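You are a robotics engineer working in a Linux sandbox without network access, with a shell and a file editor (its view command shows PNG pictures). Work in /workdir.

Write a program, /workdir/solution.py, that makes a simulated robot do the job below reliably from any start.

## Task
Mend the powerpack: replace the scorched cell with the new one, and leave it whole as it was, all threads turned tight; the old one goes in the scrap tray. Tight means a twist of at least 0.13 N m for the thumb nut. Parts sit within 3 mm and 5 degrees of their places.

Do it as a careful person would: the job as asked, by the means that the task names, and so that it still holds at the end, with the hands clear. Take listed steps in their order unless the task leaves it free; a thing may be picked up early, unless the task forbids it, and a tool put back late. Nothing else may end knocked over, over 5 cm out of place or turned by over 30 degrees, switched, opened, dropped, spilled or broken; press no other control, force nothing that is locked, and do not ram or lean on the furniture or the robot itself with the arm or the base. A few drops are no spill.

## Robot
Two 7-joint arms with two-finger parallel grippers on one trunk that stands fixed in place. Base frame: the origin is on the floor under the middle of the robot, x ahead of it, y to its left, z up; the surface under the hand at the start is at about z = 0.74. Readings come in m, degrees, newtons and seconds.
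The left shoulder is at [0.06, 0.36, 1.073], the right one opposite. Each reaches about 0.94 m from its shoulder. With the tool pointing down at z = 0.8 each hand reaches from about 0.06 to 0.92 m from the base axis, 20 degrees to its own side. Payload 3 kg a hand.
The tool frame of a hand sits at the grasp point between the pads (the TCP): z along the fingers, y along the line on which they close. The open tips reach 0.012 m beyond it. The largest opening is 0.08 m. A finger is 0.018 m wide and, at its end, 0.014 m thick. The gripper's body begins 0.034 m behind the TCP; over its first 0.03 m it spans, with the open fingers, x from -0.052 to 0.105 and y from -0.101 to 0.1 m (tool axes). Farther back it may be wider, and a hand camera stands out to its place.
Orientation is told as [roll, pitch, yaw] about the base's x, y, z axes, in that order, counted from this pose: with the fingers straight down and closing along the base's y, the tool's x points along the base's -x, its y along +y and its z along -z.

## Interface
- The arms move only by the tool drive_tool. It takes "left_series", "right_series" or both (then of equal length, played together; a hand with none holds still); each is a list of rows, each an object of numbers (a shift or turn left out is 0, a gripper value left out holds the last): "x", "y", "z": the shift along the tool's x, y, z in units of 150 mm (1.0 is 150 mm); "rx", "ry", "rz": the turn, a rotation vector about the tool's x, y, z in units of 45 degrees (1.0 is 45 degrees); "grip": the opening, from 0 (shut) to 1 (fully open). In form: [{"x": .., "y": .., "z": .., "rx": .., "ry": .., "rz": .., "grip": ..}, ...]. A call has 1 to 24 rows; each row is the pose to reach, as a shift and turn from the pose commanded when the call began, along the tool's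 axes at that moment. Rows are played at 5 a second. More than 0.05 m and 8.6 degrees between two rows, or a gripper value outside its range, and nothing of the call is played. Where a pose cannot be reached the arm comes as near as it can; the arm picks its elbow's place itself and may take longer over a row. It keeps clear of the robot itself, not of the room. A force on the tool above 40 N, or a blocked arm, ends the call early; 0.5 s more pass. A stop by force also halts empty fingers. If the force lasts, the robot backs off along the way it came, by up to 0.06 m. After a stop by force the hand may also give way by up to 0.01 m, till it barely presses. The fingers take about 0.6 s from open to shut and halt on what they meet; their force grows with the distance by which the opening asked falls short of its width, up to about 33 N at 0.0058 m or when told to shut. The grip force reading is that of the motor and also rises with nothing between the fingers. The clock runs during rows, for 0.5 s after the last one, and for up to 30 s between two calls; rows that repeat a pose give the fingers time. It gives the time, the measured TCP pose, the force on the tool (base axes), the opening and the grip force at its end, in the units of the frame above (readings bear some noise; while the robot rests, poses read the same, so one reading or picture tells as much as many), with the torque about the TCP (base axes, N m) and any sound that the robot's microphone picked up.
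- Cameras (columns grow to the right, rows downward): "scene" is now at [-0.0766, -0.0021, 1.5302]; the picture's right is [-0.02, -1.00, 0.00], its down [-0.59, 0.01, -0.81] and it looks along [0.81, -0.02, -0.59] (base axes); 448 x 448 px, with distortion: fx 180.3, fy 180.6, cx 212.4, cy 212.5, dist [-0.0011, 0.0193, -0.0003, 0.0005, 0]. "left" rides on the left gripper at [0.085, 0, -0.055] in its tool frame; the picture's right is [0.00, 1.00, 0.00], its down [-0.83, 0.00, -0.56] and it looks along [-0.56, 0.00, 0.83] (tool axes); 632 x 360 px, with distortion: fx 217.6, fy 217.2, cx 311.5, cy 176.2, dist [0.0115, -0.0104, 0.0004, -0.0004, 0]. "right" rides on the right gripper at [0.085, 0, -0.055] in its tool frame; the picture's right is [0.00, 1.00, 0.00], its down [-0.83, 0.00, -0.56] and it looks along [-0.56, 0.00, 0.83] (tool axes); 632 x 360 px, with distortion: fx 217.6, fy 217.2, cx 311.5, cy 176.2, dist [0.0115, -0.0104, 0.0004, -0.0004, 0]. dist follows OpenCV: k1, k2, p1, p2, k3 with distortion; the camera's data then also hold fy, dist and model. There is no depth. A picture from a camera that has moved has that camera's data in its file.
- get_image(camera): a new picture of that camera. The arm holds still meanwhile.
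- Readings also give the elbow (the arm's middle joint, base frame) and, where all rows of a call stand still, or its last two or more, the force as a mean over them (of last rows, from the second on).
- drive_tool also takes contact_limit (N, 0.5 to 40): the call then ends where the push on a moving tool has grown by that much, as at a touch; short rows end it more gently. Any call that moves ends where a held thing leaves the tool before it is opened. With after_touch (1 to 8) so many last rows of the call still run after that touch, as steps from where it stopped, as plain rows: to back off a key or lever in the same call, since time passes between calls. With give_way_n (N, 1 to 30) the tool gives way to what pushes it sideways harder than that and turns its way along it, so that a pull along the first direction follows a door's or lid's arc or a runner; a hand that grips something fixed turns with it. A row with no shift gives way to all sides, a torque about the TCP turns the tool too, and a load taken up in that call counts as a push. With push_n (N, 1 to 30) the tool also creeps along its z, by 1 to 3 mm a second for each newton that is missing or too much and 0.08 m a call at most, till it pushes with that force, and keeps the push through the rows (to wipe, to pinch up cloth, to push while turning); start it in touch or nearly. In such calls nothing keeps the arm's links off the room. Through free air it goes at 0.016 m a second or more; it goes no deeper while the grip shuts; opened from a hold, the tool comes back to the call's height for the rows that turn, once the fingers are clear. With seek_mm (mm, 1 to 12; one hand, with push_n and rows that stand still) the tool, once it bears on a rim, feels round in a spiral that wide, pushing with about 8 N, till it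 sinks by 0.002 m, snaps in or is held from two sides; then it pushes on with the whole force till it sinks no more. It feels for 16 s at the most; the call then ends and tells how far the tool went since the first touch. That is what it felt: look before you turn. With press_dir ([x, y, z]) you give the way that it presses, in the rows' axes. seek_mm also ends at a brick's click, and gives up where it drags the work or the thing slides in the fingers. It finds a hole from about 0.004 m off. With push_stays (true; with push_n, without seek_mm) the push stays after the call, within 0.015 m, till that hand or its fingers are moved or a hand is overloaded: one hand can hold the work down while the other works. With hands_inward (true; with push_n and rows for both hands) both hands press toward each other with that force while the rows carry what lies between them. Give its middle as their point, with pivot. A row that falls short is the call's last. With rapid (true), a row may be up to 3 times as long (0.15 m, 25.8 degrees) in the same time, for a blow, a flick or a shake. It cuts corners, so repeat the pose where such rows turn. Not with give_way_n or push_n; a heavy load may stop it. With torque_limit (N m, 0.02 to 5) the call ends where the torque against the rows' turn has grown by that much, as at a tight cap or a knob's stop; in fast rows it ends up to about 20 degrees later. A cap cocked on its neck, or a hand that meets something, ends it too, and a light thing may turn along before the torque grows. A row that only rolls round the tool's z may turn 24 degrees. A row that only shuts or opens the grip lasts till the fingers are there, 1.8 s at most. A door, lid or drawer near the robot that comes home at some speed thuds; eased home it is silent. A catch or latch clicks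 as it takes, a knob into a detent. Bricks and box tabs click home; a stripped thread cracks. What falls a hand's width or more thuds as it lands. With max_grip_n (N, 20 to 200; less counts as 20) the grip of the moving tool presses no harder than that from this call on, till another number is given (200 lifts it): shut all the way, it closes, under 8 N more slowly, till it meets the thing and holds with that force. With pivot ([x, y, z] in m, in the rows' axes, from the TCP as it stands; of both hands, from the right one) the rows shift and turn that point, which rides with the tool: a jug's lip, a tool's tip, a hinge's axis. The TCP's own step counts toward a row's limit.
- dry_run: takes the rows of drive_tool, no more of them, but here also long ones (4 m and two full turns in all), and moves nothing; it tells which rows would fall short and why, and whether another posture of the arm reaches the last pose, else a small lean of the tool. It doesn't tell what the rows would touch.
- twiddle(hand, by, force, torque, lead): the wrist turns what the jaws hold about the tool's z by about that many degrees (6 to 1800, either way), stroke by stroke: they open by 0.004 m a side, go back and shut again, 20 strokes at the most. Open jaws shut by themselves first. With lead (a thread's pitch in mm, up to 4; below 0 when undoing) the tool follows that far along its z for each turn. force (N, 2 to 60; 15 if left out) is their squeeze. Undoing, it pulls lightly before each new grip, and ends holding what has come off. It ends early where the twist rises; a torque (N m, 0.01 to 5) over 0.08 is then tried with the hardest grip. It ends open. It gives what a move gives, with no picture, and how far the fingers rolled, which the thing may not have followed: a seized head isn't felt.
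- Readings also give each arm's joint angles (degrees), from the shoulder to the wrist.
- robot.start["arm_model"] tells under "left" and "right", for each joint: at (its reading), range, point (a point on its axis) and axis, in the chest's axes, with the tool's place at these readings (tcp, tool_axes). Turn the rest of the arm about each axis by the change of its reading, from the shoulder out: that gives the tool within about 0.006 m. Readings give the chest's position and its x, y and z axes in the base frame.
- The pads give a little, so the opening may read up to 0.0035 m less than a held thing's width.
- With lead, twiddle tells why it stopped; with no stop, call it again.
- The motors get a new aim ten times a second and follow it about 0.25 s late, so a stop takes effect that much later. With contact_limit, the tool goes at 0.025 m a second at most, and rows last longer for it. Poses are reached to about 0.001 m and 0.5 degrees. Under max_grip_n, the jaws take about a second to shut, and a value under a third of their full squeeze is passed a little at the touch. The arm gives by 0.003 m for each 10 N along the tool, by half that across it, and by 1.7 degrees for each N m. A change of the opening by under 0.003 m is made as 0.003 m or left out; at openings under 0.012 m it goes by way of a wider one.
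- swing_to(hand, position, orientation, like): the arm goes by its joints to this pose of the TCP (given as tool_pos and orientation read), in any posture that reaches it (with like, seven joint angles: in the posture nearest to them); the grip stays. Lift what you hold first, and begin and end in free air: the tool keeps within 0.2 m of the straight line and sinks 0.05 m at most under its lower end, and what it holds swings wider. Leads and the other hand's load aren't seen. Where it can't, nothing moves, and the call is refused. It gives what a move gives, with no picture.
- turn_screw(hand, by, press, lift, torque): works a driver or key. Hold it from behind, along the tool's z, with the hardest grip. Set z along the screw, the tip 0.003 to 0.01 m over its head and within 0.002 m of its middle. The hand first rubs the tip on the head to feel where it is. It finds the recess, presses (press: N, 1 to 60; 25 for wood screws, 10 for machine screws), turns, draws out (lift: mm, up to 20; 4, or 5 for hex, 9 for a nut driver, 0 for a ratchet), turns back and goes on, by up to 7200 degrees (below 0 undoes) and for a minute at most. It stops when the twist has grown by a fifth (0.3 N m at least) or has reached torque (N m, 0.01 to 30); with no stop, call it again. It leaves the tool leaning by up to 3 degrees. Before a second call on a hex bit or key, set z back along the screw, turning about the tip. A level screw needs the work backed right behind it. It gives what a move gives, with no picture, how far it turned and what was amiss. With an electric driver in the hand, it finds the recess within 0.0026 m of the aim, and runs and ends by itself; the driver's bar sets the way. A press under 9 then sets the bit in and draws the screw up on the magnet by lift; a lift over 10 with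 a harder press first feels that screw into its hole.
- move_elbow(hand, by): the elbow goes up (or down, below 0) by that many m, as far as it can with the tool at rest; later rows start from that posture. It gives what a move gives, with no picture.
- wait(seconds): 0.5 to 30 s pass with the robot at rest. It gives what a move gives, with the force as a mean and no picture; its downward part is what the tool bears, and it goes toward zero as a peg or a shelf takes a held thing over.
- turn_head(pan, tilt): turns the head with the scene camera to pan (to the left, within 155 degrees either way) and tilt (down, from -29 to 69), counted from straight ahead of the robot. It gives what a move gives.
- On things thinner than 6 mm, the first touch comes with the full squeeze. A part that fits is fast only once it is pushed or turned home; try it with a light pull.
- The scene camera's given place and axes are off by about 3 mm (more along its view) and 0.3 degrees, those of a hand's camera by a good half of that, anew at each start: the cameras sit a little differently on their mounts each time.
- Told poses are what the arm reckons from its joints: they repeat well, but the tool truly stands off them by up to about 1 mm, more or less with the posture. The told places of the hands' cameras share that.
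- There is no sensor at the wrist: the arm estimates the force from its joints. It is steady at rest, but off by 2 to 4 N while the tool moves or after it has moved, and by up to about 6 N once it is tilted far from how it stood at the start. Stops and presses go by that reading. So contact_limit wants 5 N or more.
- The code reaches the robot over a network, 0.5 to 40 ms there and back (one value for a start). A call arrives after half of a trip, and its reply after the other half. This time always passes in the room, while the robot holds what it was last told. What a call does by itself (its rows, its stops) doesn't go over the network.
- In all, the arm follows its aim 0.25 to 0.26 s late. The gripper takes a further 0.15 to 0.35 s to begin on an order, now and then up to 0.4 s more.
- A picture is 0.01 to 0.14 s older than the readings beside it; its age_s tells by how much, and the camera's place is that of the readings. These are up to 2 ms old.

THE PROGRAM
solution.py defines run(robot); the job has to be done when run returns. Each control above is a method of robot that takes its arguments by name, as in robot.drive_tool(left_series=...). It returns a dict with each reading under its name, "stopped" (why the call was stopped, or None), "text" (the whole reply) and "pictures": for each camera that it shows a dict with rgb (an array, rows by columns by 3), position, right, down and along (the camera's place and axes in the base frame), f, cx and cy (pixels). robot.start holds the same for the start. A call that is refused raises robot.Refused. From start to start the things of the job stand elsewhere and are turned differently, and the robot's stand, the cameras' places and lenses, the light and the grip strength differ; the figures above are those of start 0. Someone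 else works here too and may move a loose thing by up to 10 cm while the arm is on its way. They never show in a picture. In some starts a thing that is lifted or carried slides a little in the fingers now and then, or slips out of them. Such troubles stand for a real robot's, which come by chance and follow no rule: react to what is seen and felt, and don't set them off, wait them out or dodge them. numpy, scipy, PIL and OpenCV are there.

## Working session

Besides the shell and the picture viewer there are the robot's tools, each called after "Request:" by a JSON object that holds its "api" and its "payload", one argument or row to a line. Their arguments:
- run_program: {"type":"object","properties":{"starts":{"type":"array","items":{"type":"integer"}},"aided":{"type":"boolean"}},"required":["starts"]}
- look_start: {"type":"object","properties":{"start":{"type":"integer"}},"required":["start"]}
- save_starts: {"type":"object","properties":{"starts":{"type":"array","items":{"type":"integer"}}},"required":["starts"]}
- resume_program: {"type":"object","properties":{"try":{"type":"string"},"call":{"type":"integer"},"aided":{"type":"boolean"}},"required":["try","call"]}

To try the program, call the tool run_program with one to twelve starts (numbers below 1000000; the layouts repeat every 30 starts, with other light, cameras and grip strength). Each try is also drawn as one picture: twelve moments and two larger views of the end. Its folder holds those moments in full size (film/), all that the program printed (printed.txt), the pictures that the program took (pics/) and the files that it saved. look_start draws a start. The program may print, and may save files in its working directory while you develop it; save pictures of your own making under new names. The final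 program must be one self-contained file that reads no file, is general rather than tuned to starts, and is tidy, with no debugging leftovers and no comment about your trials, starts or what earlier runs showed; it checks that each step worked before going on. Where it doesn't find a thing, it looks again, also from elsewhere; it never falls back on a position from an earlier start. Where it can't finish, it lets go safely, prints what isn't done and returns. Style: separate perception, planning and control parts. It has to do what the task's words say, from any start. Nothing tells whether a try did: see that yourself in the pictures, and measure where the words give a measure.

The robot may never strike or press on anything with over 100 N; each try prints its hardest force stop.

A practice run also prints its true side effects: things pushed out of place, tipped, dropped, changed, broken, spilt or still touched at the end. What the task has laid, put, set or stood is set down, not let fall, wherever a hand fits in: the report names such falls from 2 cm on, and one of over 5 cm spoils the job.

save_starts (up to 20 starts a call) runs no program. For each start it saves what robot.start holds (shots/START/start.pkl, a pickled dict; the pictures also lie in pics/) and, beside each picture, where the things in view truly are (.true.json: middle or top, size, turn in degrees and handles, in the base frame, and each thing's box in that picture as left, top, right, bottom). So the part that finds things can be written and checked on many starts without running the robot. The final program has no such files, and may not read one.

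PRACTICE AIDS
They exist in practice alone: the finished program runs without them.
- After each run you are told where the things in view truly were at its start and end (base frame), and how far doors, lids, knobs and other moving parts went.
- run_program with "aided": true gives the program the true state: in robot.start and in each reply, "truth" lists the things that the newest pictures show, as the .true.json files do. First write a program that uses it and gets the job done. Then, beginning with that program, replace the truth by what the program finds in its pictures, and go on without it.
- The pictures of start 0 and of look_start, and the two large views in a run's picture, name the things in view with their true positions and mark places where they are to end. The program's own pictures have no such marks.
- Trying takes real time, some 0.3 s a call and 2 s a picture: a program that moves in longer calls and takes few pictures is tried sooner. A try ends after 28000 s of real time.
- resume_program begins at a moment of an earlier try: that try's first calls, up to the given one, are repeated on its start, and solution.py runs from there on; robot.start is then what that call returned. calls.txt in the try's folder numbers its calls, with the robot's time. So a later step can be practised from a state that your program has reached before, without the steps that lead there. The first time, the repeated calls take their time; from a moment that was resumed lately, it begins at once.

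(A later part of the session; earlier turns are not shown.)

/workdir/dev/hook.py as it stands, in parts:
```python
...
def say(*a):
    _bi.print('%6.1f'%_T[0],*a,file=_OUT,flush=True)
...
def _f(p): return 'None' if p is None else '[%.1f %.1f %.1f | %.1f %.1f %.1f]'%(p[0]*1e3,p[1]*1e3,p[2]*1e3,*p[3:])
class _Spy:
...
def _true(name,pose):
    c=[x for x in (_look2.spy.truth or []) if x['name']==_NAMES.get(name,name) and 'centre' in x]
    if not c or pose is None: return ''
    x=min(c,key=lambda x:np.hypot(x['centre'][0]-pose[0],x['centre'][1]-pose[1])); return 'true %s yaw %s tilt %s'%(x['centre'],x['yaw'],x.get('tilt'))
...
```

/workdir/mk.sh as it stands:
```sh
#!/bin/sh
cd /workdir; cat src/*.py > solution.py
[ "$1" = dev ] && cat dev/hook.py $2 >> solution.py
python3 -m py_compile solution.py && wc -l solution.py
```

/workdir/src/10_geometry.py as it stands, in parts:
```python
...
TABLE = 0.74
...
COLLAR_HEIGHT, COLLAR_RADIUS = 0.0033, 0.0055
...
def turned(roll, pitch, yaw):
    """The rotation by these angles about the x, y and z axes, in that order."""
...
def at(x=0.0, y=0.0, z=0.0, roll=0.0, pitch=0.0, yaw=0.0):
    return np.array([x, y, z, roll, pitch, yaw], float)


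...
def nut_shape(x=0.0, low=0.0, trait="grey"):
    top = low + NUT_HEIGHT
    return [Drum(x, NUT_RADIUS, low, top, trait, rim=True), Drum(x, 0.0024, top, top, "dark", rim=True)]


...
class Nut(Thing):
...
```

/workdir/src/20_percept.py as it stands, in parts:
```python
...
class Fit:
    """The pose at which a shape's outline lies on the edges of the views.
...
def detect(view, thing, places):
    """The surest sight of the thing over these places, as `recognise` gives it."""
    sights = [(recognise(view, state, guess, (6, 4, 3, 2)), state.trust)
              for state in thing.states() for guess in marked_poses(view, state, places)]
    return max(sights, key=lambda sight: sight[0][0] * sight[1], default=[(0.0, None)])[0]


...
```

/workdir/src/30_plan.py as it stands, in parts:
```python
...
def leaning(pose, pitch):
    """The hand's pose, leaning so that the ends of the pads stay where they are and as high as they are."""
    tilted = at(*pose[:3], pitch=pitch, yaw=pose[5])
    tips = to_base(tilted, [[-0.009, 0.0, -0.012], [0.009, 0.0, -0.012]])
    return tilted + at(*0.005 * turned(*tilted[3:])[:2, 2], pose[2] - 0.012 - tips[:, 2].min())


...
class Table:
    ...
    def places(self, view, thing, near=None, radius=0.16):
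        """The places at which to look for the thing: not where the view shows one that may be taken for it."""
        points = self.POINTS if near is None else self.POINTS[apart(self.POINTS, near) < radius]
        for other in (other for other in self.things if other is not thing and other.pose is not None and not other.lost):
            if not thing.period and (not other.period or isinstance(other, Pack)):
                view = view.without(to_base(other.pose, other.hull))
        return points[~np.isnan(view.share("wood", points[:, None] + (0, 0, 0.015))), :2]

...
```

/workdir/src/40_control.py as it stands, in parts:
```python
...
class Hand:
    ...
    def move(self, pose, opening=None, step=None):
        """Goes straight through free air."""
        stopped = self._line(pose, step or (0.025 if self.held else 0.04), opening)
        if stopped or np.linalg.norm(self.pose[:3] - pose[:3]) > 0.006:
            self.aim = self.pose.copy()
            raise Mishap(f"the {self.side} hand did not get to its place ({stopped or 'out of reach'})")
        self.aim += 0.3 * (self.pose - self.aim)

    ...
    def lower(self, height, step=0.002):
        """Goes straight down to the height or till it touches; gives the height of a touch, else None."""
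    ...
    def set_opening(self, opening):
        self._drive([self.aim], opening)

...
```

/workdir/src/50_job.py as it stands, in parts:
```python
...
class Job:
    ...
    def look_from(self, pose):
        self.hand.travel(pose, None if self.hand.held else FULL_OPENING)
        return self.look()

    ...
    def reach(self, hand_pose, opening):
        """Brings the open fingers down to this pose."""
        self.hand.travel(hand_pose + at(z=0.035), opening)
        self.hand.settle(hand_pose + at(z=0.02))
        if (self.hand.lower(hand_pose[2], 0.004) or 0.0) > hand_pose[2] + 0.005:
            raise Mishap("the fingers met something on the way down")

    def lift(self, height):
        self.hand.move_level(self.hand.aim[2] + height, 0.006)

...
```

View /workdir/v/a.png

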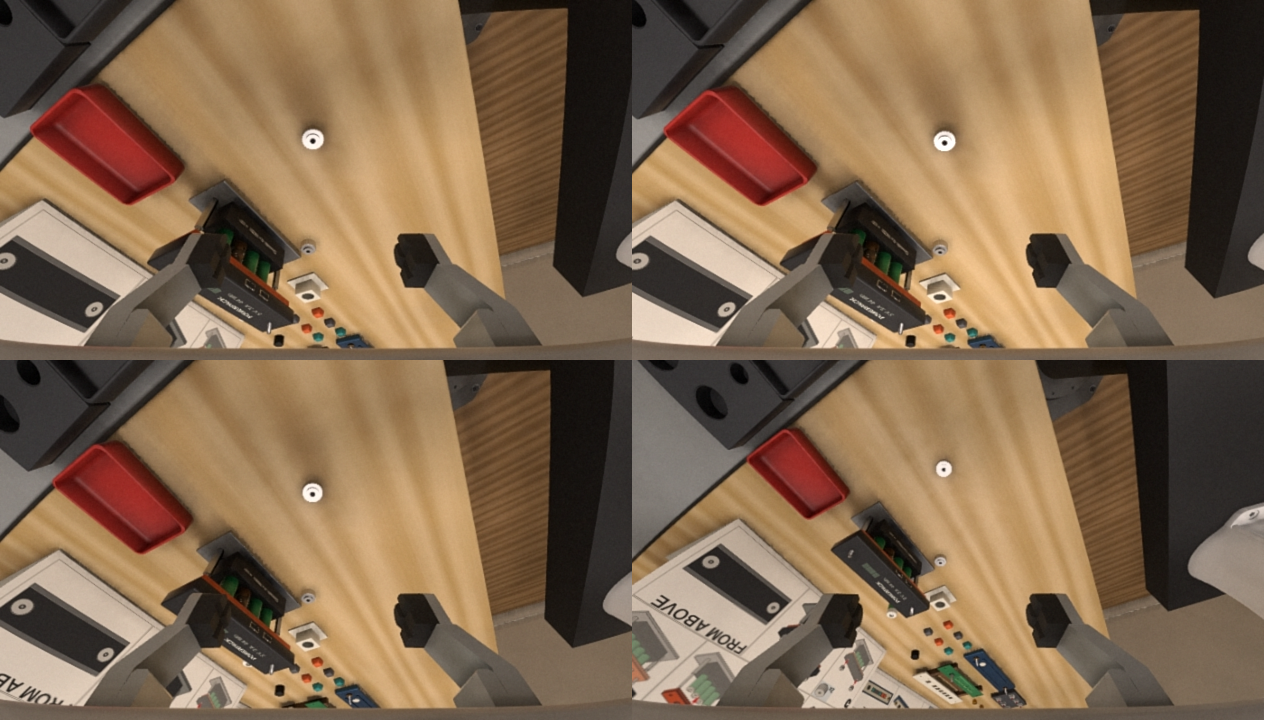

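```bash
cd /workdir && cat > dev/x_grip.py <<'E'

def run(robot):
    job=Job(_Spy(robot)); hand=job.hand; c=np.array([0.502,-0.015,0.746]); nut=job.nuts[1]; hand.mount=np.array([-0.0005,0.0012,-0.0018,0,0,0]); job.table.bare[:]=True
    for s,pitch in ((0.0025,-30),(0.0025,-30),(0.0025,-30),(0.004,-30),(0.004,-30),(0.006,-30),(0.006,-30),(0.008,-30)):
        yaw=60
        hp=leaning(at(c[0],c[1],TABLE+0.0135,yaw=yaw),pitch); hp[:2]=c[:2]-s*turned(0,0,yaw)[:2,0]
        if c[0]>0.45: hp[5]=15; hp[:2]=c[:2]
        job.reach(hp,0.0375); z=hand.pose.copy(); hand.set_opening(0.0); g=hand.gap; job.lift(0.012); g2=hand.gap
        if c[0]>0.45: hand.move(at(0.425,-0.018,hand.aim[2],*hand.aim[3:]))
        hand.lower(hp[2]-0.002); hand.set_opening(0.0375); job.lift(0.03)
        v=job.look_from(at(*hand.aim[:2],0.85,yaw=60)); sure,p=detect(v,nut,job.table.places(v,nut,hand.aim,0.1))
        if sure>0.3: p=Fit([v],nut_shape()[:1],p-at(z=COLLAR_HEIGHT),Nut.play).pose
        say('s',s,_f(z),'gap',g,g2,'after',sure,_f(p),_true('thumb nut',p))
        if sure<0.3: break
        c=p[:3]
E
./mk.sh dev dev/x_grip.py
```

```text
1711 solution.py
```

Request:
{"api": "resume_program", "payload": {
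  "try": "037_start8",
  "call": 102,
  "aided": true
}}

```text
start 8: the program ran to its end; ended at 735 s after 141 calls; force stops 0; side effects: none; picture: runs/042_start8/film.png
truly, at the start (base frame, m): contact lid middle [0.563, 0.055, 0.822], turned -90.0 degrees; battery cell middle [0.563, 0.089, 0.781], turned -90.0 degrees; battery cell middle [0.563, 0.066, 0.781], turned -90.0 degrees; new cell middle [0.62, 0.14, 0.773], turned -51.0 degrees; battery cell middle [0.563, 0.021, 0.781], turned -90.0 degrees; thumb nut middle [0.563, 0.118, 0.836], turned -90.0 degrees; thumb nut middle [0.563, -0.008, 0.836], turned -90.0 degrees; scorched cell middle [0.563, 0.044, 0.781], turned -90.0 degrees; scrap tray top [0.593, -0.102, 0.744], turned 178.0 degrees; swab tube middle [0.47, -0.194, 0.785], turned -90.0 degrees; scrap tray middle [0.593, -0.102, 0.752], turned 178.0 degrees; lens fluid bottle middle [0.48, -0.247, 0.774], turned -90.0 degrees; cleaning caddy middle [0.483, -0.272, 0.752], turned -90.0 degrees; powerpack base middle [0.563, 0.055, 0.79], turned -90.0 degrees; red lens brush middle [0.38, -0.212, 0.788], turned -90.0 degrees; cell stand middle [0.563, 0.205, 0.751], turned -90.0 degrees
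truly, at the end (base frame, m): cell frame middle [0.56, 0.056, 0.81], turned -90.0 degrees; contact lid middle [0.56, 0.056, 0.822], turned -90.0 degrees; battery cell middle [0.56, 0.09, 0.781], turned -90.0 degrees; battery cell middle [0.56, 0.067, 0.781], turned -90.0 degrees; new cell middle [0.62, 0.14, 0.773], turned -51.0 degrees; battery cell middle [0.56, 0.022, 0.781], turned -90.0 degrees; thumb nut middle [0.512, 0.12, 0.746], turned 105.0 degrees; thumb nut middle [0.424, -0.014, 0.746], turned 105.0 degrees; scorched cell middle [0.56, 0.045, 0.781], turned -90.0 degrees; scrap tray top [0.593, -0.102, 0.744], turned 178.0 degrees; powerpack base middle [0.56, 0.056, 0.79], turned -90.0 degrees; swab tube middle [0.47, -0.194, 0.785], turned -90.0 degrees; red lens brush middle [0.38, -0.212, 0.788], turned -90.0 degrees; scrap tray middle [0.593, -0.102, 0.752], turned 178.0 degrees; lens fluid bottle middle [0.48, -0.247, 0.774], turned -90.0 degrees; air blower middle [0.385, -0.277, 0.798], turned -90.0 degrees
```

```bash
cd /workdir && cut -c1-220 runs/042_start8/trace.txt | head -70
```

```text
 540.5   #11 touch 1.7 over 754.4 [425.1 -17.5 756.1 | 0.0 -30.2 15.0]
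 550.1 s 0.0025 [501.7 -14.6 756.2 | 0.0 -30.2 15.0] gap 0.0199 0.0199 after 0.7538461538461538 [424.7 -17.4 736.7 | 0.0 0.0 0.0] true [0.425, -0.017, 0.746] yaw 100.0 tilt 180
 568.0   #29 touch 2.3 over 754.4 [423.8 -18.9 756.7 | 0.4 -29.9 60.0]
 576.8 s 0.0025 [424.0 -19.8 756.5 | 0.0 -30.2 60.2] gap 0.0196 0.0196 after 0.7846153846153846 [425.1 -16.1 736.7 | 0.0 0.0 0.0] 
 594.4   #47 touch 1.8 over 754.4 [423.9 -17.8 756.2 | 0.1 -30.0 60.0]
 603.6 s 0.0025 [423.7 -17.8 756.9 | 0.1 -30.0 60.0] gap 0.0196 0.0196 after 0.7538461538461538 [424.5 -16.2 736.7 | 0.0 0.0 0.0] true [0.425, -0.016, 0.746] yaw 101.0 tilt 180
 621.2   #65 touch 1.9 over 754.4 [422.0 -19.7 756.3 | 0.1 -30.0 59.9]
 630.6 s 0.004 [421.9 -19.2 756.8 | 0.1 -30.0 59.9] gap 0.0194 0.0194 after 0.7846153846153846 [424.2 -15.7 736.7 | 0.0 0.0 0.0] true [0.425, -0.016, 0.746] yaw 103.0 tilt 180
 648.2   #83 touch 1.9 over 754.4 [421.8 -19.3 756.3 | -0.1 -29.9 59.9]
 657.9 s 0.004 [421.9 -19.7 756.2 | -0.1 -29.8 59.9] gap 0.0194 0.0194 after 0.8461538461538461 [424.0 -15.0 736.7 | 0.0 0.0 0.0] 
 681.9 s 0.006 [421.2 -19.6 756.3 | -0.2 -30.0 59.9] gap 0.0194 0.0194 after 0.7230769230769231 [423.8 -14.9 736.7 | 0.0 0.0 0.0] true [0.424, -0.014, 0.746] yaw 104.0 tilt 180
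 699.7   #116 touch 2.3 over 754.4 [420.1 -19.8 756.7 | -0.1 -30.1 60.2]
 708.6 s 0.006 [420.6 -19.7 757.0 | -0.1 -30.1 60.2] gap 0.0194 0.0194 after 0.7538461538461538 [423.2 -14.0 736.7 | 0.0 0.0 0.0] true [0.423, -0.014, 0.746] yaw 105.0 tilt 180
 726.5   #134 touch 2.2 over 754.4 [419.2 -21.6 756.6 | 0.2 -30.0 59.6]
 735.4 s 0.008 [418.5 -21.5 756.9 | 0.2 -30.0 59.6] gap 0.0192 0.0192 after 0.7538461538461538 [423.1 -14.0 736.7 | 0.0 0.0 0.0] true [0.424, -0.014, 0.746] yaw 105.0 tilt 180
```

```bash
cd /workdir; ls; ls src dev; wc -l src/*; cat mk.sh; cat src/00_head.py src/10_geometry.py
```

```text
__pycache__
brief.sh
dev
mk.sh
mont.py
old
pics
runs
shots
solution.py
src
start0
tab.py
v
dev:
base.py
c1.py
c2.py
e1.py
e10.py
e11.py
e2.py
e3.py
e4.py
e5.py
e6.py
e7.py
e8.py
e9.py
ed.py
f1.py
f2.py
hand0.py
holds.py
hook.py
ph.py
show.py
t1.py
t2.py
t3.py
t4.py
t5.py
t6.py
t7.py
t8.py
t9.py
tools.py
tr.py
u1.py
u2.py
u3.py
u4.py
u5.py
u6.py
u7.py
u8.py
u9.py
v1.py
v2.py
v3.py
v4.py
v5.py
w1.py
w2.py
w3.py
w4.py
x1.py
x2.py
x_cell.py
x_chaos.py
x_flip.py
x_grip.py
x_nuts.py
x_photo.py
x_samples.py
x_stud.py
x_turn.py
x_twist.py

src:
00_head.py
10_geometry.py
20_percept.py
30_plan.py
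40_control.py
50_job.py
   20 src/00_head.py
  357 src/10_geometry.py
  286 src/20_percept.py
  255 src/30_plan.py
  172 src/40_control.py
  542 src/50_job.py
 1632 total
#!/bin/sh
cd /workdir; cat src/*.py > solution.py
[ "$1" = dev ] && cat dev/hook.py $2 >> solution.py
python3 -m py_compile solution.py && wc -l solution.py
"""Replace the scorched cell of the powerpack and close the pack again.

Parts of this file:
  geometry    poses, and the sizes, shapes and colours of the things
  perception  finds the things in the pictures of the hand cameras
  planning    chooses free places and ways to hold the hand
  control     moves the arms and works the fingers
  the job     the steps in their order, each with its check
"""

import copy
from collections import Counter
from functools import partial
from itertools import product

import cv2
import numpy as np
from scipy import ndimage
from scipy.spatial.transform import Rotation

# ======================================================================== geometry
# Lengths are in m and angles in degrees. A pose is [x, y, z, roll, pitch, yaw]. A thing's own frame
# has its origin in the middle of its underside and x along its length. A hand's frame has its origin
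# at the TCP, z from the fingertips toward the wrist, and the camera on the side of -x.

TABLE = 0.74
ENDS = (-1, 1)
STUD_X, STUD_TOP = 0.063, 0.099
SOCKET_X = (-0.0338, -0.0113, 0.0113, 0.0338)
SOCKET_FLOOR, HOLDER_TOP = 0.008, 0.030
CELL_RADIUS, CELL_NECK, CELL_TOP = 0.0088, 0.058, 0.065
FRAME_SEAT, FRAME_HEIGHT = 0.066, 0.009
LID_SEAT, LID_HEIGHT = 0.075, 0.015
NUT_SEAT, NUT_HEIGHT, NUT_RADIUS = 0.090, 0.013, 0.01025
COLLAR_HEIGHT, COLLAR_RADIUS = 0.0033, 0.0055
TRAY_FLOOR = 0.004
THREAD_PITCH, THREAD_LENGTH = 0.0008, 0.005


def turned(roll, pitch, yaw):
    """The rotation by these angles about the x, y and z axes, in that order."""
    angles = np.radians([roll, pitch, yaw])
    (cr, cp, cy), (sr, sp, sy) = np.cos(angles), np.sin(angles)
    return np.array([[cy * cp, cy * sp * sr - sy * cr, cy * sp * cr + sy * sr],
                     [sy * cp, sy * sp * sr + cy * cr, sy * sp * cr - cy * sr],
                     [-sp, cp * sr, cp * cr]])


def nearest_turn(angle, wanted, period):
    """The angle, changed by whole periods so that it lies nearest to the wanted one."""
    return angle + period * np.round((wanted - angle) / period)


def at(x=0.0, y=0.0, z=0.0, roll=0.0, pitch=0.0, yaw=0.0):
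    return np.array([x, y, z, roll, pitch, yaw], float)


def to_base(pose, points):
    """Points given in the frame of the pose, in the frame in which the pose is given."""
    return np.asarray(points, float) @ turned(*pose[3:]).T + pose[:3]


def to_own(pose, points):
    return (np.asarray(points, float) - pose[:3]) @ turned(*pose[3:])


def pose_of(position, axes):
    roll, pitch, yaw = np.degrees([np.arctan2(axes[2, 1], axes[2, 2]), np.arcsin(np.clip(-axes[2, 0], -1, 1)),
                                   np.arctan2(axes[1, 0], axes[0, 0])])
    return at(*position, roll, pitch, nearest_turn(yaw, 90, 360))


def compose(frame, pose):
    """A pose given in the frame, in the frame in which that is given."""
    return pose_of(to_base(frame, pose[:3]), turned(*frame[3:]) @ turned(*pose[3:]))


def relative(frame, pose):
    return pose_of(to_own(frame, pose[:3]), turned(*frame[3:]).T @ turned(*pose[3:]))


def tilt(pose):
    """The angle between the pose's z and the z of the frame in which it is given."""
    return np.degrees(np.arccos(np.clip(turned(*pose[3:])[2, 2], -1, 1)))


def apart(one, other):
    """The level distance of two poses or places."""
    return np.linalg.norm(np.asarray(one)[..., :2] - np.asarray(other)[..., :2], axis=-1)


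def unit(vectors):
    return vectors / np.maximum(np.linalg.norm(vectors, axis=-1, keepdims=True), 1e-12)


def lattice(xs, ys, zs):
    return np.stack(np.meshgrid(xs, ys, zs, indexing="ij"), axis=-1).reshape(-1, 3)


def ring(radius, z, x=0.0, count=12):
    angle = np.linspace(0, 2 * np.pi, count, endpoint=False)
    return np.stack([x + radius * np.cos(angle), radius * np.sin(angle), np.full(count, z)], axis=1)


def border(length, width, z, count=28):
    """Points all round a level rectangle."""
    steps = np.linspace(0, 2 * (length + width), count, endpoint=False)
    corners = np.cumsum([0, length, width, length, width])
    x, y = np.interp(steps, corners, [-1, 1, 1, -1, -1]), np.interp(steps, corners, [-1, -1, 1, 1, -1])
    return np.stack([x * length / 2, y * width / 2, np.full(count, z)], axis=1)


class Solid:
    """A part of a thing. Its `trait` is what it has more of than its surroundings in a picture
    (None: it only hides others); `rim` uses the edge of its top instead of its silhouette."""

    SPACING = 0.002

    def __init__(self, x, low, high, trait, rim):
        self.x, self.low, self.high, self.trait, self.rim = x, low, high, trait, rim

    @staticmethod
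    def _span(start, ray, low, high):
        ray = np.where(np.abs(ray) < 1e-9, 1e-9, ray)
        a, b = (low - start) / ray, (high - start) / ray
        return np.minimum(a, b), np.maximum(a, b)

    def hides(self, eye, points, margin):
        """Which points lie behind this solid, grown by the margin."""
        ray = points - eye
        enter, leave = self._span(eye[2], ray[:, 2], self.low - margin, self.high + margin)
        side_enter, side_leave = self._side_span(eye[:2] - (self.x, 0.0), ray[:, :2], margin)
        enter, leave = np.maximum(enter, side_enter), np.minimum(leave, side_leave)
        return (enter < leave) & (leave > 0) & (enter < 1 - 2 * abs(margin) / np.linalg.norm(ray, axis=1))


class Box(Solid):
    def __init__(self, length, width, low, high, trait, rim=False, rounding=0.0):
        super().__init__(0.0, low, high, trait, rim)
        self.half = np.array([length, width, high - low]) / 2
        self.rounding = rounding
        self.hull = lattice([-length / 2, length / 2], [-width / 2, width / 2], [low, high])

    def _side_span(self, start, ray, margin):
        enter, leave = self._span(start, ray, -self.half[:2] - margin, self.half[:2] + margin)
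        return enter.max(axis=1), leave.min(axis=1)

    def outline(self, eye):
        """Points of the outline as seen from the eye, its direction there and the way outward."""
        middle, core, axes = np.array([0.0, 0.0, (self.low + self.high) / 2]), self.half - self.rounding, np.eye(3)
        strokes = []
        for along, a, b in ((0, 1, 2), (1, 0, 2), (2, 0, 1)):
            steps = np.arange(-core[along] + self.SPACING, core[along] - self.SPACING / 2, self.SPACING)
            for sign_a, sign_b in ((1, 1), (1, -1), (-1, 1), (-1, -1)):
                face_a, face_b = sign_a * axes[a], sign_b * axes[b]
                corner = middle + core * (face_a + face_b)
                if self.rim:
                    wanted, outward = b == 2 and sign_b > 0, face_a
                else:
                    wanted, outward = (face_a @ (eye - corner)) * (face_b @ (eye - corner)) < 0, face_a + face_b
                if wanted and len(steps):
                    points = corner + steps[:, None] * axes[along]
                    normal = unit(np.cross(axes[along], eye - points))
                    normal *= np.sign(normal @ outward)[:, None]
                    strokes.append((points + self.rounding * normal, np.tile(axes[along], (len(steps), 1)), normal))
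        return [np.concatenate(column) for column in zip(*strokes)]


class Drum(Solid):
    def __init__(self, x, radius, low, high, trait, rim=False):
        super().__init__(x, low, high, trait, rim)
        self.radius = radius
        self.hull = np.concatenate([ring(radius, low, x), ring(radius, high, x)])

    def _side_span(self, start, ray, margin):
        a, b = np.maximum((ray ** 2).sum(axis=1), 1e-12), ray @ start
        root = np.sqrt(np.maximum(b * b - a * (start @ start - (self.radius + margin) ** 2), 0.0))
        return (-b - root) / a, (-b + root) / a

    def outline(self, eye):
        """Points of the outline as seen from the eye, its direction there and the way outward."""
        axis, up = np.array([self.x, 0.0, 0.0]), np.array([0.0, 0.0, 1.0])
        angle = np.linspace(0, 2 * np.pi, max(12, int(8 * self.radius / self.SPACING)), endpoint=False)
        spoke = np.stack([np.cos(angle), np.sin(angle), 0 * angle], axis=1)
        facing = spoke @ (eye - axis) > self.radius
        strokes = []
        for height, end_seen in ((self.high, eye[2] > self.high), (self.low, eye[2] < self.low)):
            wanted = np.full(len(angle), height == self.high) if self.rim else facing != end_seen
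            strokes.append((axis + self.radius * spoke[wanted] + height * up, np.cross(up, spoke[wanted]), spoke[wanted]))
        distance = np.linalg.norm((eye - axis)[:2])
        if not self.rim and distance > self.radius:
            heights = np.arange(self.low + self.SPACING, self.high - self.SPACING / 2, self.SPACING)
            for sign in (-1, 1):
                side = np.arctan2(eye[1], eye[0] - self.x) + sign * np.arccos(self.radius / distance)
                normal = np.tile([np.cos(side), np.sin(side), 0.0], (len(heights), 1))
                strokes.append((axis + self.radius * normal + heights[:, None] * up, np.tile(up, (len(heights), 1)), normal))
        return [np.concatenate(column) for column in zip(*strokes)]


def nut_shape(x=0.0, low=0.0, trait="grey"):
    top = low + NUT_HEIGHT
    return [Drum(x, NUT_RADIUS, low, top, trait, rim=True), Drum(x, 0.0024, top, top, "dark", rim=True)]


def cell_shape(x=0.0, low=0.0, scorched=False, trait="grey"):
    return [Drum(x, CELL_RADIUS, low + 0.001, low + CELL_NECK, "dark" if scorched else "green"),
            Drum(x, CELL_RADIUS, low + CELL_NECK, low + CELL_TOP, "dark" if scorched else trait, rim=scorched)]


def frame_shape(low=0.0):
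    return [Box(0.146, 0.034, low, low + FRAME_HEIGHT, "red")]


def lid_shape(low=0.0):
    return [Box(0.1563, 0.044, low - 0.001, low + LID_HEIGHT, "dark", rounding=0.0019)]


def end_marks(colour, least, length, width, z):
    """Marks just inside both ends of a level rectangle."""
    return [(colour, least, lattice(end * (length / 2 - np.array([0.004, 0.008])), np.linspace(-0.4, 0.4, 5) * width, [z]))
            for end in ENDS]


class Thing:
    """A thing of the job. Its pose is where it was last seen; None while it is in a hand or in its place
    on the pack. It is `lost` as long as it has to be looked for, and `strayed` from a fall till it has
    been set down upright again.

    period     the turn after which it has the same outline; 0 if it is round
    rest       the height of its origin and its pitch as it lies
    play       how far each part of its pose may be from a guess
    trust      how much a sight of it counts, next to one in its usual state
    shape      its solids
    marks      (colour, least share, points): what a picture has to show where it is
    details    more such marks, which have to be in full view once it is placed exactly
    surround   the colour that shows around it
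    underside  a mark that shows if it is upside down
    width      its size between the fingers
    hold_at    the height of the TCP over its underside when it is held
    waist      the height over its underside at which it is held if it has fallen over
    leans      the pitches of the hand that picks it up and sets it down to stand it up"""

    period, hold_at, trust, details, surround, underside = 0, 0.0135, 1.0, (), "ground", None
    rest, play = (TABLE, 0.0), (0.02, 0.02, 0, 0, 0, 20)

    def __init__(self, name):
        self.name, self.pose, self.lost, self.strayed = name, None, False, False

    @property
    def hull(self):
        return np.concatenate([solid.hull for solid in self.shape])

    @property
    def relief(self):
        """The corners of each block that a hand has to keep out of."""
        return [solid.hull for solid in self.shape]

    @property
    def middle(self):
        return to_base(self.pose, (self.hull.min(axis=0) + self.hull.max(axis=0)) / 2)

    @property
    def floor(self):
        """The height of its lowest point."""
        return to_base(self.pose, self.hull)[:, 2].min()

    def but(self, **changes):
        twin = copy.copy(self)
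        vars(twin).update(changes)
        return twin

    def states(self):
        """The thing in each state in which it may be met."""
        return [self]


class Nut(Thing):
    width, hold_at, waist, leans, play = 2 * NUT_RADIUS, 0.014, 0.0076, (-30.0, 45.0), (0.02, 0.02, 0, 0, 0, 0)
    shape = nut_shape()
    marks = (("steel", 0.6, ring(0.0068, NUT_HEIGHT)), ("no steel", 0.5, ring(0.018, 0.009)))
    details = (("hole", 0.5, ring(0.0003, NUT_HEIGHT, count=4)), ("no hole", 0.6, ring(0.0068, NUT_HEIGHT)),
               ("no steel", 0.55, ring(0.015, NUT_HEIGHT)))


class Cell(Thing):
    width, hold_at, waist, leans, play = 2 * CELL_RADIUS, 0.063, 0.05, (-20.0, 70.0), Nut.play

    def __init__(self, name, scorched=False):
        super().__init__(name)
        self.shape = cell_shape(scorched=scorched)
        sleeve = np.concatenate([ring(0.005, z, count=4) for z in (0.006, 0.018, 0.03)])
        cap = lattice([0.003, 0.006], [-0.003, 0.0, 0.003], [0.0625])
        self.marks = (("brown" if scorched else "green", 0.35, sleeve), ("no ground" if scorched else "pale", 0.25, cap),
                      ("ground", 0.3, ring(0.018, 0.02)))

    def states(self):
        return [self, self.but(rest=(TABLE + CELL_RADIUS, -90.0), play=Thing.play, trust=0.85)]


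class Frame(Thing):
    period, width = 180, 0.034
    shape = frame_shape()
    marks = (("orange", 0.7, border(0.10, 0.026, FRAME_HEIGHT, 10)), *end_marks("orange", 0.5, 0.146, 0.034, FRAME_HEIGHT),
             ("no orange", 0.7, border(0.17, 0.06, FRAME_HEIGHT, 14)))


class Lid(Thing):
    """Its lettering is on the side of its +x. The frame may cling to it and then lies under it."""

    period, width = 180, 0.044
    shape = lid_shape()
    marks = (("dark", 0.7, border(0.10, 0.034, LID_HEIGHT, 10)), *end_marks("dark", 0.6, 0.156, 0.044, LID_HEIGHT),
             ("wood", 0.4, border(0.18, 0.07, LID_HEIGHT, 14)))
    LETTERING = lattice(np.linspace(0.004, 0.036, 17), np.linspace(-0.011, 0.011, 12), [LID_HEIGHT])

    def states(self):
        return [self, self.but(rest=(TABLE + FRAME_HEIGHT, 0.0))]


class Tray(Thing):
    period = 180
    shape = [Box(0.100, 0.075, 0.0, 0.025, "red", rounding=0.002)]
    relief = [lattice([-0.05, 0.05], [-0.0375, 0.0375], [TRAY_FLOOR]),
              *(lattice([end * 0.05], [-0.0375, 0.0375], [0.025]) for end in ENDS),
              *(lattice([-0.05, 0.05], [end * 0.0375], [0.025]) for end in ENDS)]
    marks = (("red", 0.5, border(0.05, 0.04, 0.015, 8)), ("red", 0.6, border(0.09, 0.065, 0.025)),
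             ("no red", 0.5, border(0.116, 0.091, 0.025)))

    def contains(self, thing, pose):
        middle = to_own(self.pose, to_base(pose, thing.hull).mean(axis=0))
        return abs(middle[0]) < 0.045 and abs(middle[1]) < 0.033


def studs(pack_pose):
    return to_base(pack_pose, [[end * STUD_X, 0.0, 0.0] for end in ENDS])


class Pack(Thing):
    """The powerpack with what is on it: `cells` tells for each filled socket whether its cell is
    scorched, `nuts` for each end with a nut how high that stands above its seat."""

    period = 180

    def __init__(self, name):
        super().__init__(name)
        self.frame = self.lid = True
        self.cells, self.nuts = dict.fromkeys(range(len(SOCKET_X)), False), dict.fromkeys(ENDS, 0.0)

    def states(self):
        """With the lid on top, with the frame on top, and open."""
        return [self.but(lid=lid, frame=frame, nuts={}) for lid, frame in ((True, self.frame), (False, True), (False, False))]

    @property
    def shape(self):
        solids = [Box(0.154, 0.0546, 0.0, SOCKET_FLOOR, "pale", rim=True), Box(0.104, 0.030, SOCKET_FLOOR, HOLDER_TOP, "dark")]
        for end in ENDS:
            solids += [Drum(end * STUD_X, 0.0045, SOCKET_FLOOR, 0.045, None), Drum(end * STUD_X, 0.0025, 0.045, STUD_TOP, None)]
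        for socket, scorched in self.cells.items():
            solids += cell_shape(SOCKET_X[socket], SOCKET_FLOOR, scorched, None if self.frame else "pale")
        for end, rise in self.nuts.items():
            solids += nut_shape(end * STUD_X, NUT_SEAT + rise, "pale")
        if self.lid:
            return solids + [Box(0.146, 0.034, FRAME_SEAT, LID_SEAT, None)] + lid_shape(LID_SEAT)
        return solids + (frame_shape(FRAME_SEAT) if self.frame else [])

    @property
    def marks(self):
        plate = end_marks("no ground", 0.6, 0.154, 0.054, SOCKET_FLOOR)
        if self.lid:
            nuts = [("pale", 0.4, ring(0.0068, NUT_SEAT + NUT_HEIGHT + rise, end * STUD_X, 8)) for end, rise in self.nuts.items()]
            return [("dark", 0.7, border(0.08, 0.034, NUT_SEAT, 10)), *nuts, *end_marks("dark", 0.25, 0.156, 0.05, NUT_SEAT),
                    ("wood", 0.15, border(0.18, 0.07, NUT_SEAT, 14)), *plate]
        if self.frame:
            return [("orange", 0.6, border(0.10, 0.026, LID_SEAT, 10)), *end_marks("orange", 0.4, 0.146, 0.034, LID_SEAT), *plate]
        tops = [ring(0.006, SOCKET_FLOOR + CELL_TOP, SOCKET_X[socket], 6) for socket, scorched in self.cells.items() if not scorched]
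        return [("no wood", 0.75, border(0.10, 0.04, SOCKET_FLOOR, 10)), ("pale", 0.4, np.concatenate(tops)), *plate]
```

```bash
cd /workdir; cat src/20_percept.py
```

```text
# ====================================================================== perception


def ramp(values, low, high):
    return np.clip((values - low) / (high - low), 0.0, 1.0)


class View:
    """One picture of a hand camera, taken with the hand at `frame`. `mount` is the shift and the turn,
    in its own axes, by which the camera is off its told place on the hand."""

    EYE = np.array([-0.085, 0.0, 0.055])
    AXES = np.array([[0.0, 1.0, 0.0], [0.82687, 0.0, 0.56239], [0.56239, 0.0, -0.82687]])

    def __init__(self, picture, frame, mount, gap):
        self.frame, self.mount = frame.copy(), mount.copy()
        self.focal = np.array([picture["f"], picture.get("fy", picture["f"])])
        self.centre = np.array([picture["cx"], picture["cy"]]) - 0.5
        self.lens = picture.get("dist", [0.0] * 5)
        rgb = np.asarray(picture["rgb"], np.float32)
        self.clear = self._beside_fingers(rgb.shape[:2], gap)
        self._read_colours(rgb)

    def _beside_fingers(self, size, gap):
        clear = np.ones(size, np.uint8)
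        inner = gap / 2 * self.focal[0] / 0.118 - 5
        for side in (-1, 1):
            corners = np.array([(inner, 52), (inner + 58, 52), (inner + 175, 190), (inner + 20, 190), (inner, 125)])
            cv2.fillPoly(clear, [np.int32(self.centre + corners * (side, 1))], 0)
        clear[:2], clear[-14:], clear[:, :2], clear[:, -2:] = 0, 0, 0, 0
        return clear.astype(np.float32)

    def _read_colours(self, rgb):
        """Traits (for edges) and shares from 0 to 1 (for areas), with the wood as the colour standard."""
        smooth = cv2.GaussianBlur(rgb, (0, 0), 0.7)
        r, g, b = np.log(smooth + 8).transpose(2, 0, 1)
        wood = (r - g > 0.05) & (r - g < 0.4) & (g - b > 0.2) & (g - b < 0.8) & (g > np.log(70)) & (self.clear > 0)
        if wood.mean() > 0.03:
            smooth *= np.array([190.0, 156.0, 103.0], np.float32) / np.median(smooth[wood], axis=0)
        red, green, blue = smooth.transpose(2, 0, 1)
        r, g, b = np.log(smooth + 8).transpose(2, 0, 1)
        self.traits = {"dark": -red, "pale": 1.5 * blue - 0.6 * red, "green": 1.6 * (green - 0.8 * red - 0.2 * blue),
                       "red": 1.5 * (red - 1.25 * green), "grey": -150 * np.ptp([r, g, b], axis=0)}
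        brightest = smooth.max(axis=2)
        self.shares = {
            "dark": ramp(brightest, 115, 85) * ramp(r - g, 0.45, 0.3) * ramp(g - r, 0.3, 0.15),
            "pale": ramp(blue, 65, 95) * ramp(r - b, 0.38, 0.22) * ramp(np.abs(r - g), 0.25, 0.15),
            "steel": ramp(blue, 30, 45) * ramp(r - b, 0.47, 0.37) * ramp(np.abs(r - g), 0.25, 0.15),
            "hole": ramp(ndimage.grey_closing(b, 9) - b, 0.05, 0.15),
            "green": ramp(g - r, -0.04, 0.1) * ramp(g - b, 0.1, 0.22),
            "red": ramp(r - g, 0.5, 0.75) * ramp(g - b, 0.45, 0.3),
            "orange": ramp(r - g, 0.44, 0.56) * ramp(g - b, 0.24, 0.34),
            "brown": ramp(brightest, 115, 90) * ramp(r - g, 0.15, 0.28) * ramp(g - b, 0.1, 0.25),
            "wood": ramp(r - g, 0.04, 0.1) * ramp(r - g, 0.42, 0.34) * ramp(g - b, 0.16, 0.24) * ramp(g - b, 0.85, 0.75)
            * ramp(green, 50, 65),
        }
        self.shares["ground"] = np.maximum(self.shares["wood"], self.shares["red"])
        self.shares["table"] = self.shares["wood"] * ramp(green, 90, 100)

    def in_hand(self):
        """The same view, in the frame of the hand."""
        twin = copy.copy(self)
        twin.frame = at()
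        return twin

    def without(self, points):
        """The same view, less what lies within the outline of these points."""
        twin = copy.copy(self)
        twin.clear = self.clear * ~self.silhouette(points, 4)
        return twin

    def placed(self, change=0.0):
        """The camera's place and its axes (as rows), with a change of its mount."""
        mount = self.mount + change
        return to_base(self.frame, self.EYE + mount[:3] @ self.AXES), turned(*mount[3:]) @ self.AXES @ turned(*self.frame[3:]).T

    def project(self, points, change=0.0):
        eye, axes = self.placed(change)
        local = (points - eye) @ axes.T
        depth = np.maximum(local[..., 2], 1e-4)
        x, y = np.clip(local[..., 0] / depth, -1.7, 1.7), np.clip(local[..., 1] / depth, -1.1, 1.1)
        k1, k2, p1, p2, k3 = self.lens
        r2 = x * x + y * y
        radial = 1 + r2 * (k1 + r2 * (k2 + r2 * k3))
        bent = np.stack([x * radial + 2 * p1 * x * y + p2 * (r2 + 2 * x * x),
                         y * radial + p1 * (r2 + 2 * y * y) + 2 * p2 * x * y], axis=-1)
        return bent * self.focal + self.centre

    @staticmethod
    def sample(image, pixels):
        if pixels.size == 0:
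            return np.zeros(pixels.shape[:-1], np.float32)
        grid = pixels.astype(np.float32).reshape(pixels.shape[0], -1, 2)
        return cv2.remap(image, grid, None, cv2.INTER_LINEAR, borderValue=0).reshape(pixels.shape[:-1])

    def share(self, colour, points, in_view=0.45):
        """How much of a colour (or "no" colour) shows at each set of points; nan where too few are in view."""
        u, v = np.moveaxis(np.rint(self.project(points)).astype(int), -1, 0)
        pixels = np.clip(v, 0, self.clear.shape[0] - 1), np.clip(u, 0, self.clear.shape[1] - 1)
        seen = self.clear[pixels]
        share = (self.shares[colour.split()[-1]][pixels] * seen).sum(axis=-1) / np.maximum(seen.sum(axis=-1), 1)
        return np.where(seen.mean(axis=-1) > in_view, 1 - share if colour.startswith("no ") else share, np.nan)

    def silhouette(self, points, grown=0):
        """The pixels within the outline of these points, grown by so many."""
        mask = np.zeros(self.clear.shape, np.uint8)
        cv2.fillConvexPoly(mask, cv2.convexHull(np.int32(np.rint(self.project(points) * 8))), 1, shift=3)
        return cv2.dilate(mask, cv2.getStructuringElement(cv2.MORPH_ELLIPSE, (2 * grown + 1,) * 2)) > 0

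    def halo(self, colour, points):
        """How much of a colour shows just outside the outline of these points."""
        around = self.silhouette(points, 5) & ~self.silhouette(points, 2) & (self.clear > 0)
        return float(self.shares[colour][around].mean()) if around.any() else 0.0


class Edges:
    """The outline of a shape in one view, and where the picture shows it within `reach` pixels."""

    FAINT, STRONG = 3.0, 12.0

    def __init__(self, view, shape, pose, change, reach):
        self.view = view
        eye = view.placed(change)[0]
        own_eye = to_own(pose, eye)
        found = []
        for solid in (solid for solid in shape if solid.trait):
            points, along, outward = solid.outline(own_eye)
            seen = np.ones(len(points), bool)
            for other in (other for other in shape if other is not solid and other.high > other.low):
                seen &= ~other.hides(own_eye, points, 0.0008 if solid.high <= other.low + 1e-6 or other.trait is None else -0.0003)
            pixels, ahead, beside = (view.project(to_base(pose, points + 1e-4 * way), change) for way in (0, along, outward))
            normal = unit((ahead - pixels)[:, ::-1] * (1, -1))
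            normal *= np.sign((normal * (beside - pixels)).sum(axis=1))[:, None]
            seen &= view.sample(view.clear, pixels) > 0.99
            length = np.linalg.norm(ahead - pixels, axis=1) * Solid.SPACING / 1e-4
            offset, strength = self._search(view.traits[solid.trait], pixels[seen], normal[seen], reach)
            found.append((points[seen], pixels[seen], normal[seen], offset, strength, np.clip(length[seen] / 2, 0.1, 1.0)))
        self.points, self.pixels, self.normal, self.offset, self.strength, self.size = map(np.concatenate, zip(*found))

    def _search(self, trait, pixels, normal, reach):
        steps = np.arange(-reach - 1.5, reach + 1.6, 0.5)
        line = pixels[:, None] + steps[:, None] * normal[:, None]
        aside = normal[:, None, ::-1] * (1, -1)
        inside = self.view.sample(self.view.clear, line) > 0.99
        profile = sum(self.view.sample(trait, line + shift * aside) for shift in (-1, 0, 1)) / 3
        fall = (profile[:, :-4] - profile[:, 4:]) / 2 * (inside[:, :-4] & inside[:, 4:])
        steps = steps[2:-2]
        peak = (fall[:, 1:-1] >= fall[:, :-2]) & (fall[:, 1:-1] > fall[:, 2:])
        merit = np.sqrt(np.maximum(fall[:, 1:-1], 0)) * peak * (1 - 0.5 * (steps[1:-1] / reach) ** 2)
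        best, rows = merit.argmax(axis=1) + 1, np.arange(len(pixels))
        before, top, after = (fall[rows, best + shift] for shift in (-1, 0, 1))
        offset = steps[best] + 0.25 * (before - after) / np.minimum(before - 2 * top + after, -1e-6)
        return np.clip(offset, -reach, reach), ramp(top, self.FAINT, self.STRONG) * (merit[rows, best - 1] > 0)

    def misfit(self, pose, change):
        moved = self.view.project(to_base(pose, self.points), change) - self.pixels
        return (moved * self.normal).sum(axis=1) - self.offset


class Fit:
    """The pose at which a shape's outline lies on the edges of the views.

    `free` tells how far each part of the pose may be from the guess, `mount_free` the same for the
    camera's mount. `support` is the share of the outline that the pictures bear out."""

    NUDGE = np.array([1e-4] * 3 + [0.02] * 3 + [1e-4] * 3 + [0.02] * 3)

    def __init__(self, views, shape, guess, free=Thing.play, mount_free=(0,) * 6, reaches=(9, 6, 4, 3, 2)):
        start = np.concatenate([guess, np.zeros(6)])
        spread = np.concatenate([free, mount_free]).astype(float)
        state, used = start.copy(), np.flatnonzero(spread)
        for reach in (*reaches, None):
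            edges = [Edges(view, shape, state[:6], state[6:], reach or 2) for view in views]
            strength, size = (np.concatenate([getattr(e, name) for e in edges]) for name in ("strength", "size"))

            def misfit(values):
                return np.concatenate([e.misfit(values[:6], values[6:]) for e in edges])

            error = misfit(state)
            if reach is None or not len(error) or not len(used):
                continue
            slopes = np.stack([(misfit(state + self.NUDGE * np.eye(12)[k]) - error) / self.NUDGE[k] for k in used], axis=1)
            slopes, off, step = slopes * spread[used], (state - start)[used] / spread[used], np.zeros(len(used))
            for width in reach * np.array([2.0, 1.2, 0.8, 0.6, 0.6]):
                weight = strength * size * np.clip(1 - ((error + slopes @ step) / width) ** 2, 0, 1) ** 2
                weighted = slopes.T * weight
                step = -np.linalg.solve(weighted @ slopes + np.eye(len(used)), weighted @ error + off)
            state[used] += step * spread[used]
        self.pose, self.mount_change, self.edges = state[:6], state[6:], edges
        self.seen = float(size.sum())
        self.support = float((size * np.sqrt(strength) * (np.abs(error) < 1.2)).sum() / max(self.seen, 8.0))


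def marked_poses(view, thing, places, count=4):
    """The best few poses over these places of the table at which the view shows the thing's marks."""
    marks, (height, pitch) = thing.marks, thing.rest
    colour, least, points = marks[0]
    anchor = np.array([0.0, 0.0, points[:, 2].mean()])
    anchors = np.column_stack([places, np.full(len(places), height + (turned(0.0, pitch, 0.0) @ anchor)[2])])
    anchors = anchors[view.share(colour, anchors[:, None] + points[::3] * 0.3 - anchor * 0.3) >= least / 2]
    period, found, kept = 360 if pitch else thing.period, [], []
    for yaw in np.arange(0, period, 7.5) if period else [0.0]:
        axes = turned(0.0, pitch, yaw)
        origins, score = anchors - axes @ anchor, np.zeros(len(anchors))
        for mark_colour, mark_least, mark_points in marks:
            share = view.share(mark_colour, origins[:, None] + mark_points @ axes.T)
            origins, score = origins[share >= mark_least], (score + share)[share >= mark_least]
        found += [(score[k], at(*origins[k], 0.0, pitch, yaw)) for k in np.argsort(-score)[:60]]
    for _, pose in sorted(found, key=lambda entry: -entry[0]):
        if len(kept) < count and all(apart(pose, other) > 0.009 for other in kept):
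            kept.append(pose)
    return kept


def recognise(view, thing, guess, reaches=(9, 6, 4, 3, 2)):
    """How surely the view shows the thing near the guessed pose (0: not at all), and its pose there."""
    fit = Fit([view], thing.shape, guess, thing.play, reaches=reaches)
    short = (any(view.share(colour, to_base(fit.pose, points)) < least for colour, least, points in thing.marks)
             or not all(view.share(colour, to_base(fit.pose, points), 0.8) >= least for colour, least, points in thing.details))
    halo = view.halo(thing.surround, to_base(fit.pose, thing.hull))
    return (0.0 if short or fit.seen < 8 or halo < 0.3 else fit.support * np.sqrt(halo)), fit.pose


def detect(view, thing, places):
    """The surest sight of the thing over these places, as `recognise` gives it."""
    sights = [(recognise(view, state, guess, (6, 4, 3, 2)), state.trust)
              for state in thing.states() for guess in marked_poses(view, state, places)]
    return max(sights, key=lambda sight: sight[0][0] * sight[1], default=[(0.0, None)])[0]


def read_pack(view, pack):
    """The pack as the view shows it at its pose, with what is on it."""
    seen = max(pack.states(), key=lambda state: recognise(view, state, pack.pose, (3, 2))[0])
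    if seen.lid:
        rises = {end: read_nut(view, pack.pose, end) for end in ENDS}
        seen.nuts = {end: rise for end, rise in rises.items() if rise is not None}
    elif not seen.frame:
        seen.cells = read_sockets(view, pack.pose)
    seen.pose = Fit([view], seen.shape, pack.pose, reaches=(3, 2)).pose
    return seen


def read_nut(view, pack_pose, end):
    """How high the nut at this end stands above its seat; None if there is none."""
    seat = compose(pack_pose, at(end * STUD_X, 0.0, NUT_SEAT))
    fit = Fit([view], nut_shape(trait="pale"), seat + at(z=0.003), (0.0004, 0.0004, 0.01, 0, 0, 0), reaches=(6, 4, 3, 2))
    there = fit.support > 0.4 and view.share("pale", to_base(fit.pose, ring(0.0068, NUT_HEIGHT))) > 0.5
    return fit.pose[2] - seat[2] if there else None


def read_sockets(view, pack_pose):
    """For each socket that holds a cell, whether that is scorched."""
    cells = {}
    for socket, x in enumerate(SOCKET_X):
        core = to_base(pack_pose, lattice([x - 0.003, x, x + 0.003], [0.0], np.linspace(0.026, 0.04, 6)))
        top = to_base(pack_pose, ring(0.006, SOCKET_FLOOR + CELL_TOP, x))
        if view.share("green", core) > 0.3 and view.share("pale", top) > 0.4:
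            cells[socket] = False
        elif view.share("brown", core) > 0.35:
            cells[socket] = True
    return cells


def frame_shows(view, pack_pose):
    """Whether a low view from the side shows the frame under the lid."""
    side = np.sign(to_own(pack_pose, view.placed()[0])[1]) * Frame.width / 2
    bands = [lattice(np.linspace(-0.06, 0.06, 25), [side], [FRAME_SEAT + z]) for z in (0.0, 0.0015, 0.003, 0.0045)]
    return np.nanmax(view.share("orange", to_base(pack_pose, np.array(bands)))) > 0.3


def lettered_way(view, lid_pose):
    """The lid's pose, turned so that the lettering is on the side of its +x."""
    ways = [lid_pose, compose(lid_pose, at(yaw=180))]
    return max(ways, key=lambda pose: view.sample(view.traits["pale"], view.project(to_base(pose, Lid.LETTERING))).mean())


def read_hold(view, thing, hold):
    """The pose of a held thing in the frame of the hand: the former one, unless it has clearly slid."""
    firm = (0.0003, 0.0005, 0.0002, 0, 0, 0)
    free = (0.004, 0.0005, 0.003, 0.5, 5, 2) if thing.period else (0.0003, 0.0005, 0.004, 0, 0, 0)
    stayed = Fit([view.in_hand()], thing.shape, hold, firm, reaches=(2,))
    slid = Fit([view.in_hand()], thing.shape, hold, free, reaches=(16, 11, 7, 4, 3, 2))
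    moved = np.abs(to_base(slid.pose, thing.hull) - to_base(hold, thing.hull)).max()
    return slid.pose if moved > 0.0015 and slid.support > max(stayed.support + 0.15, 0.45) else hold
```

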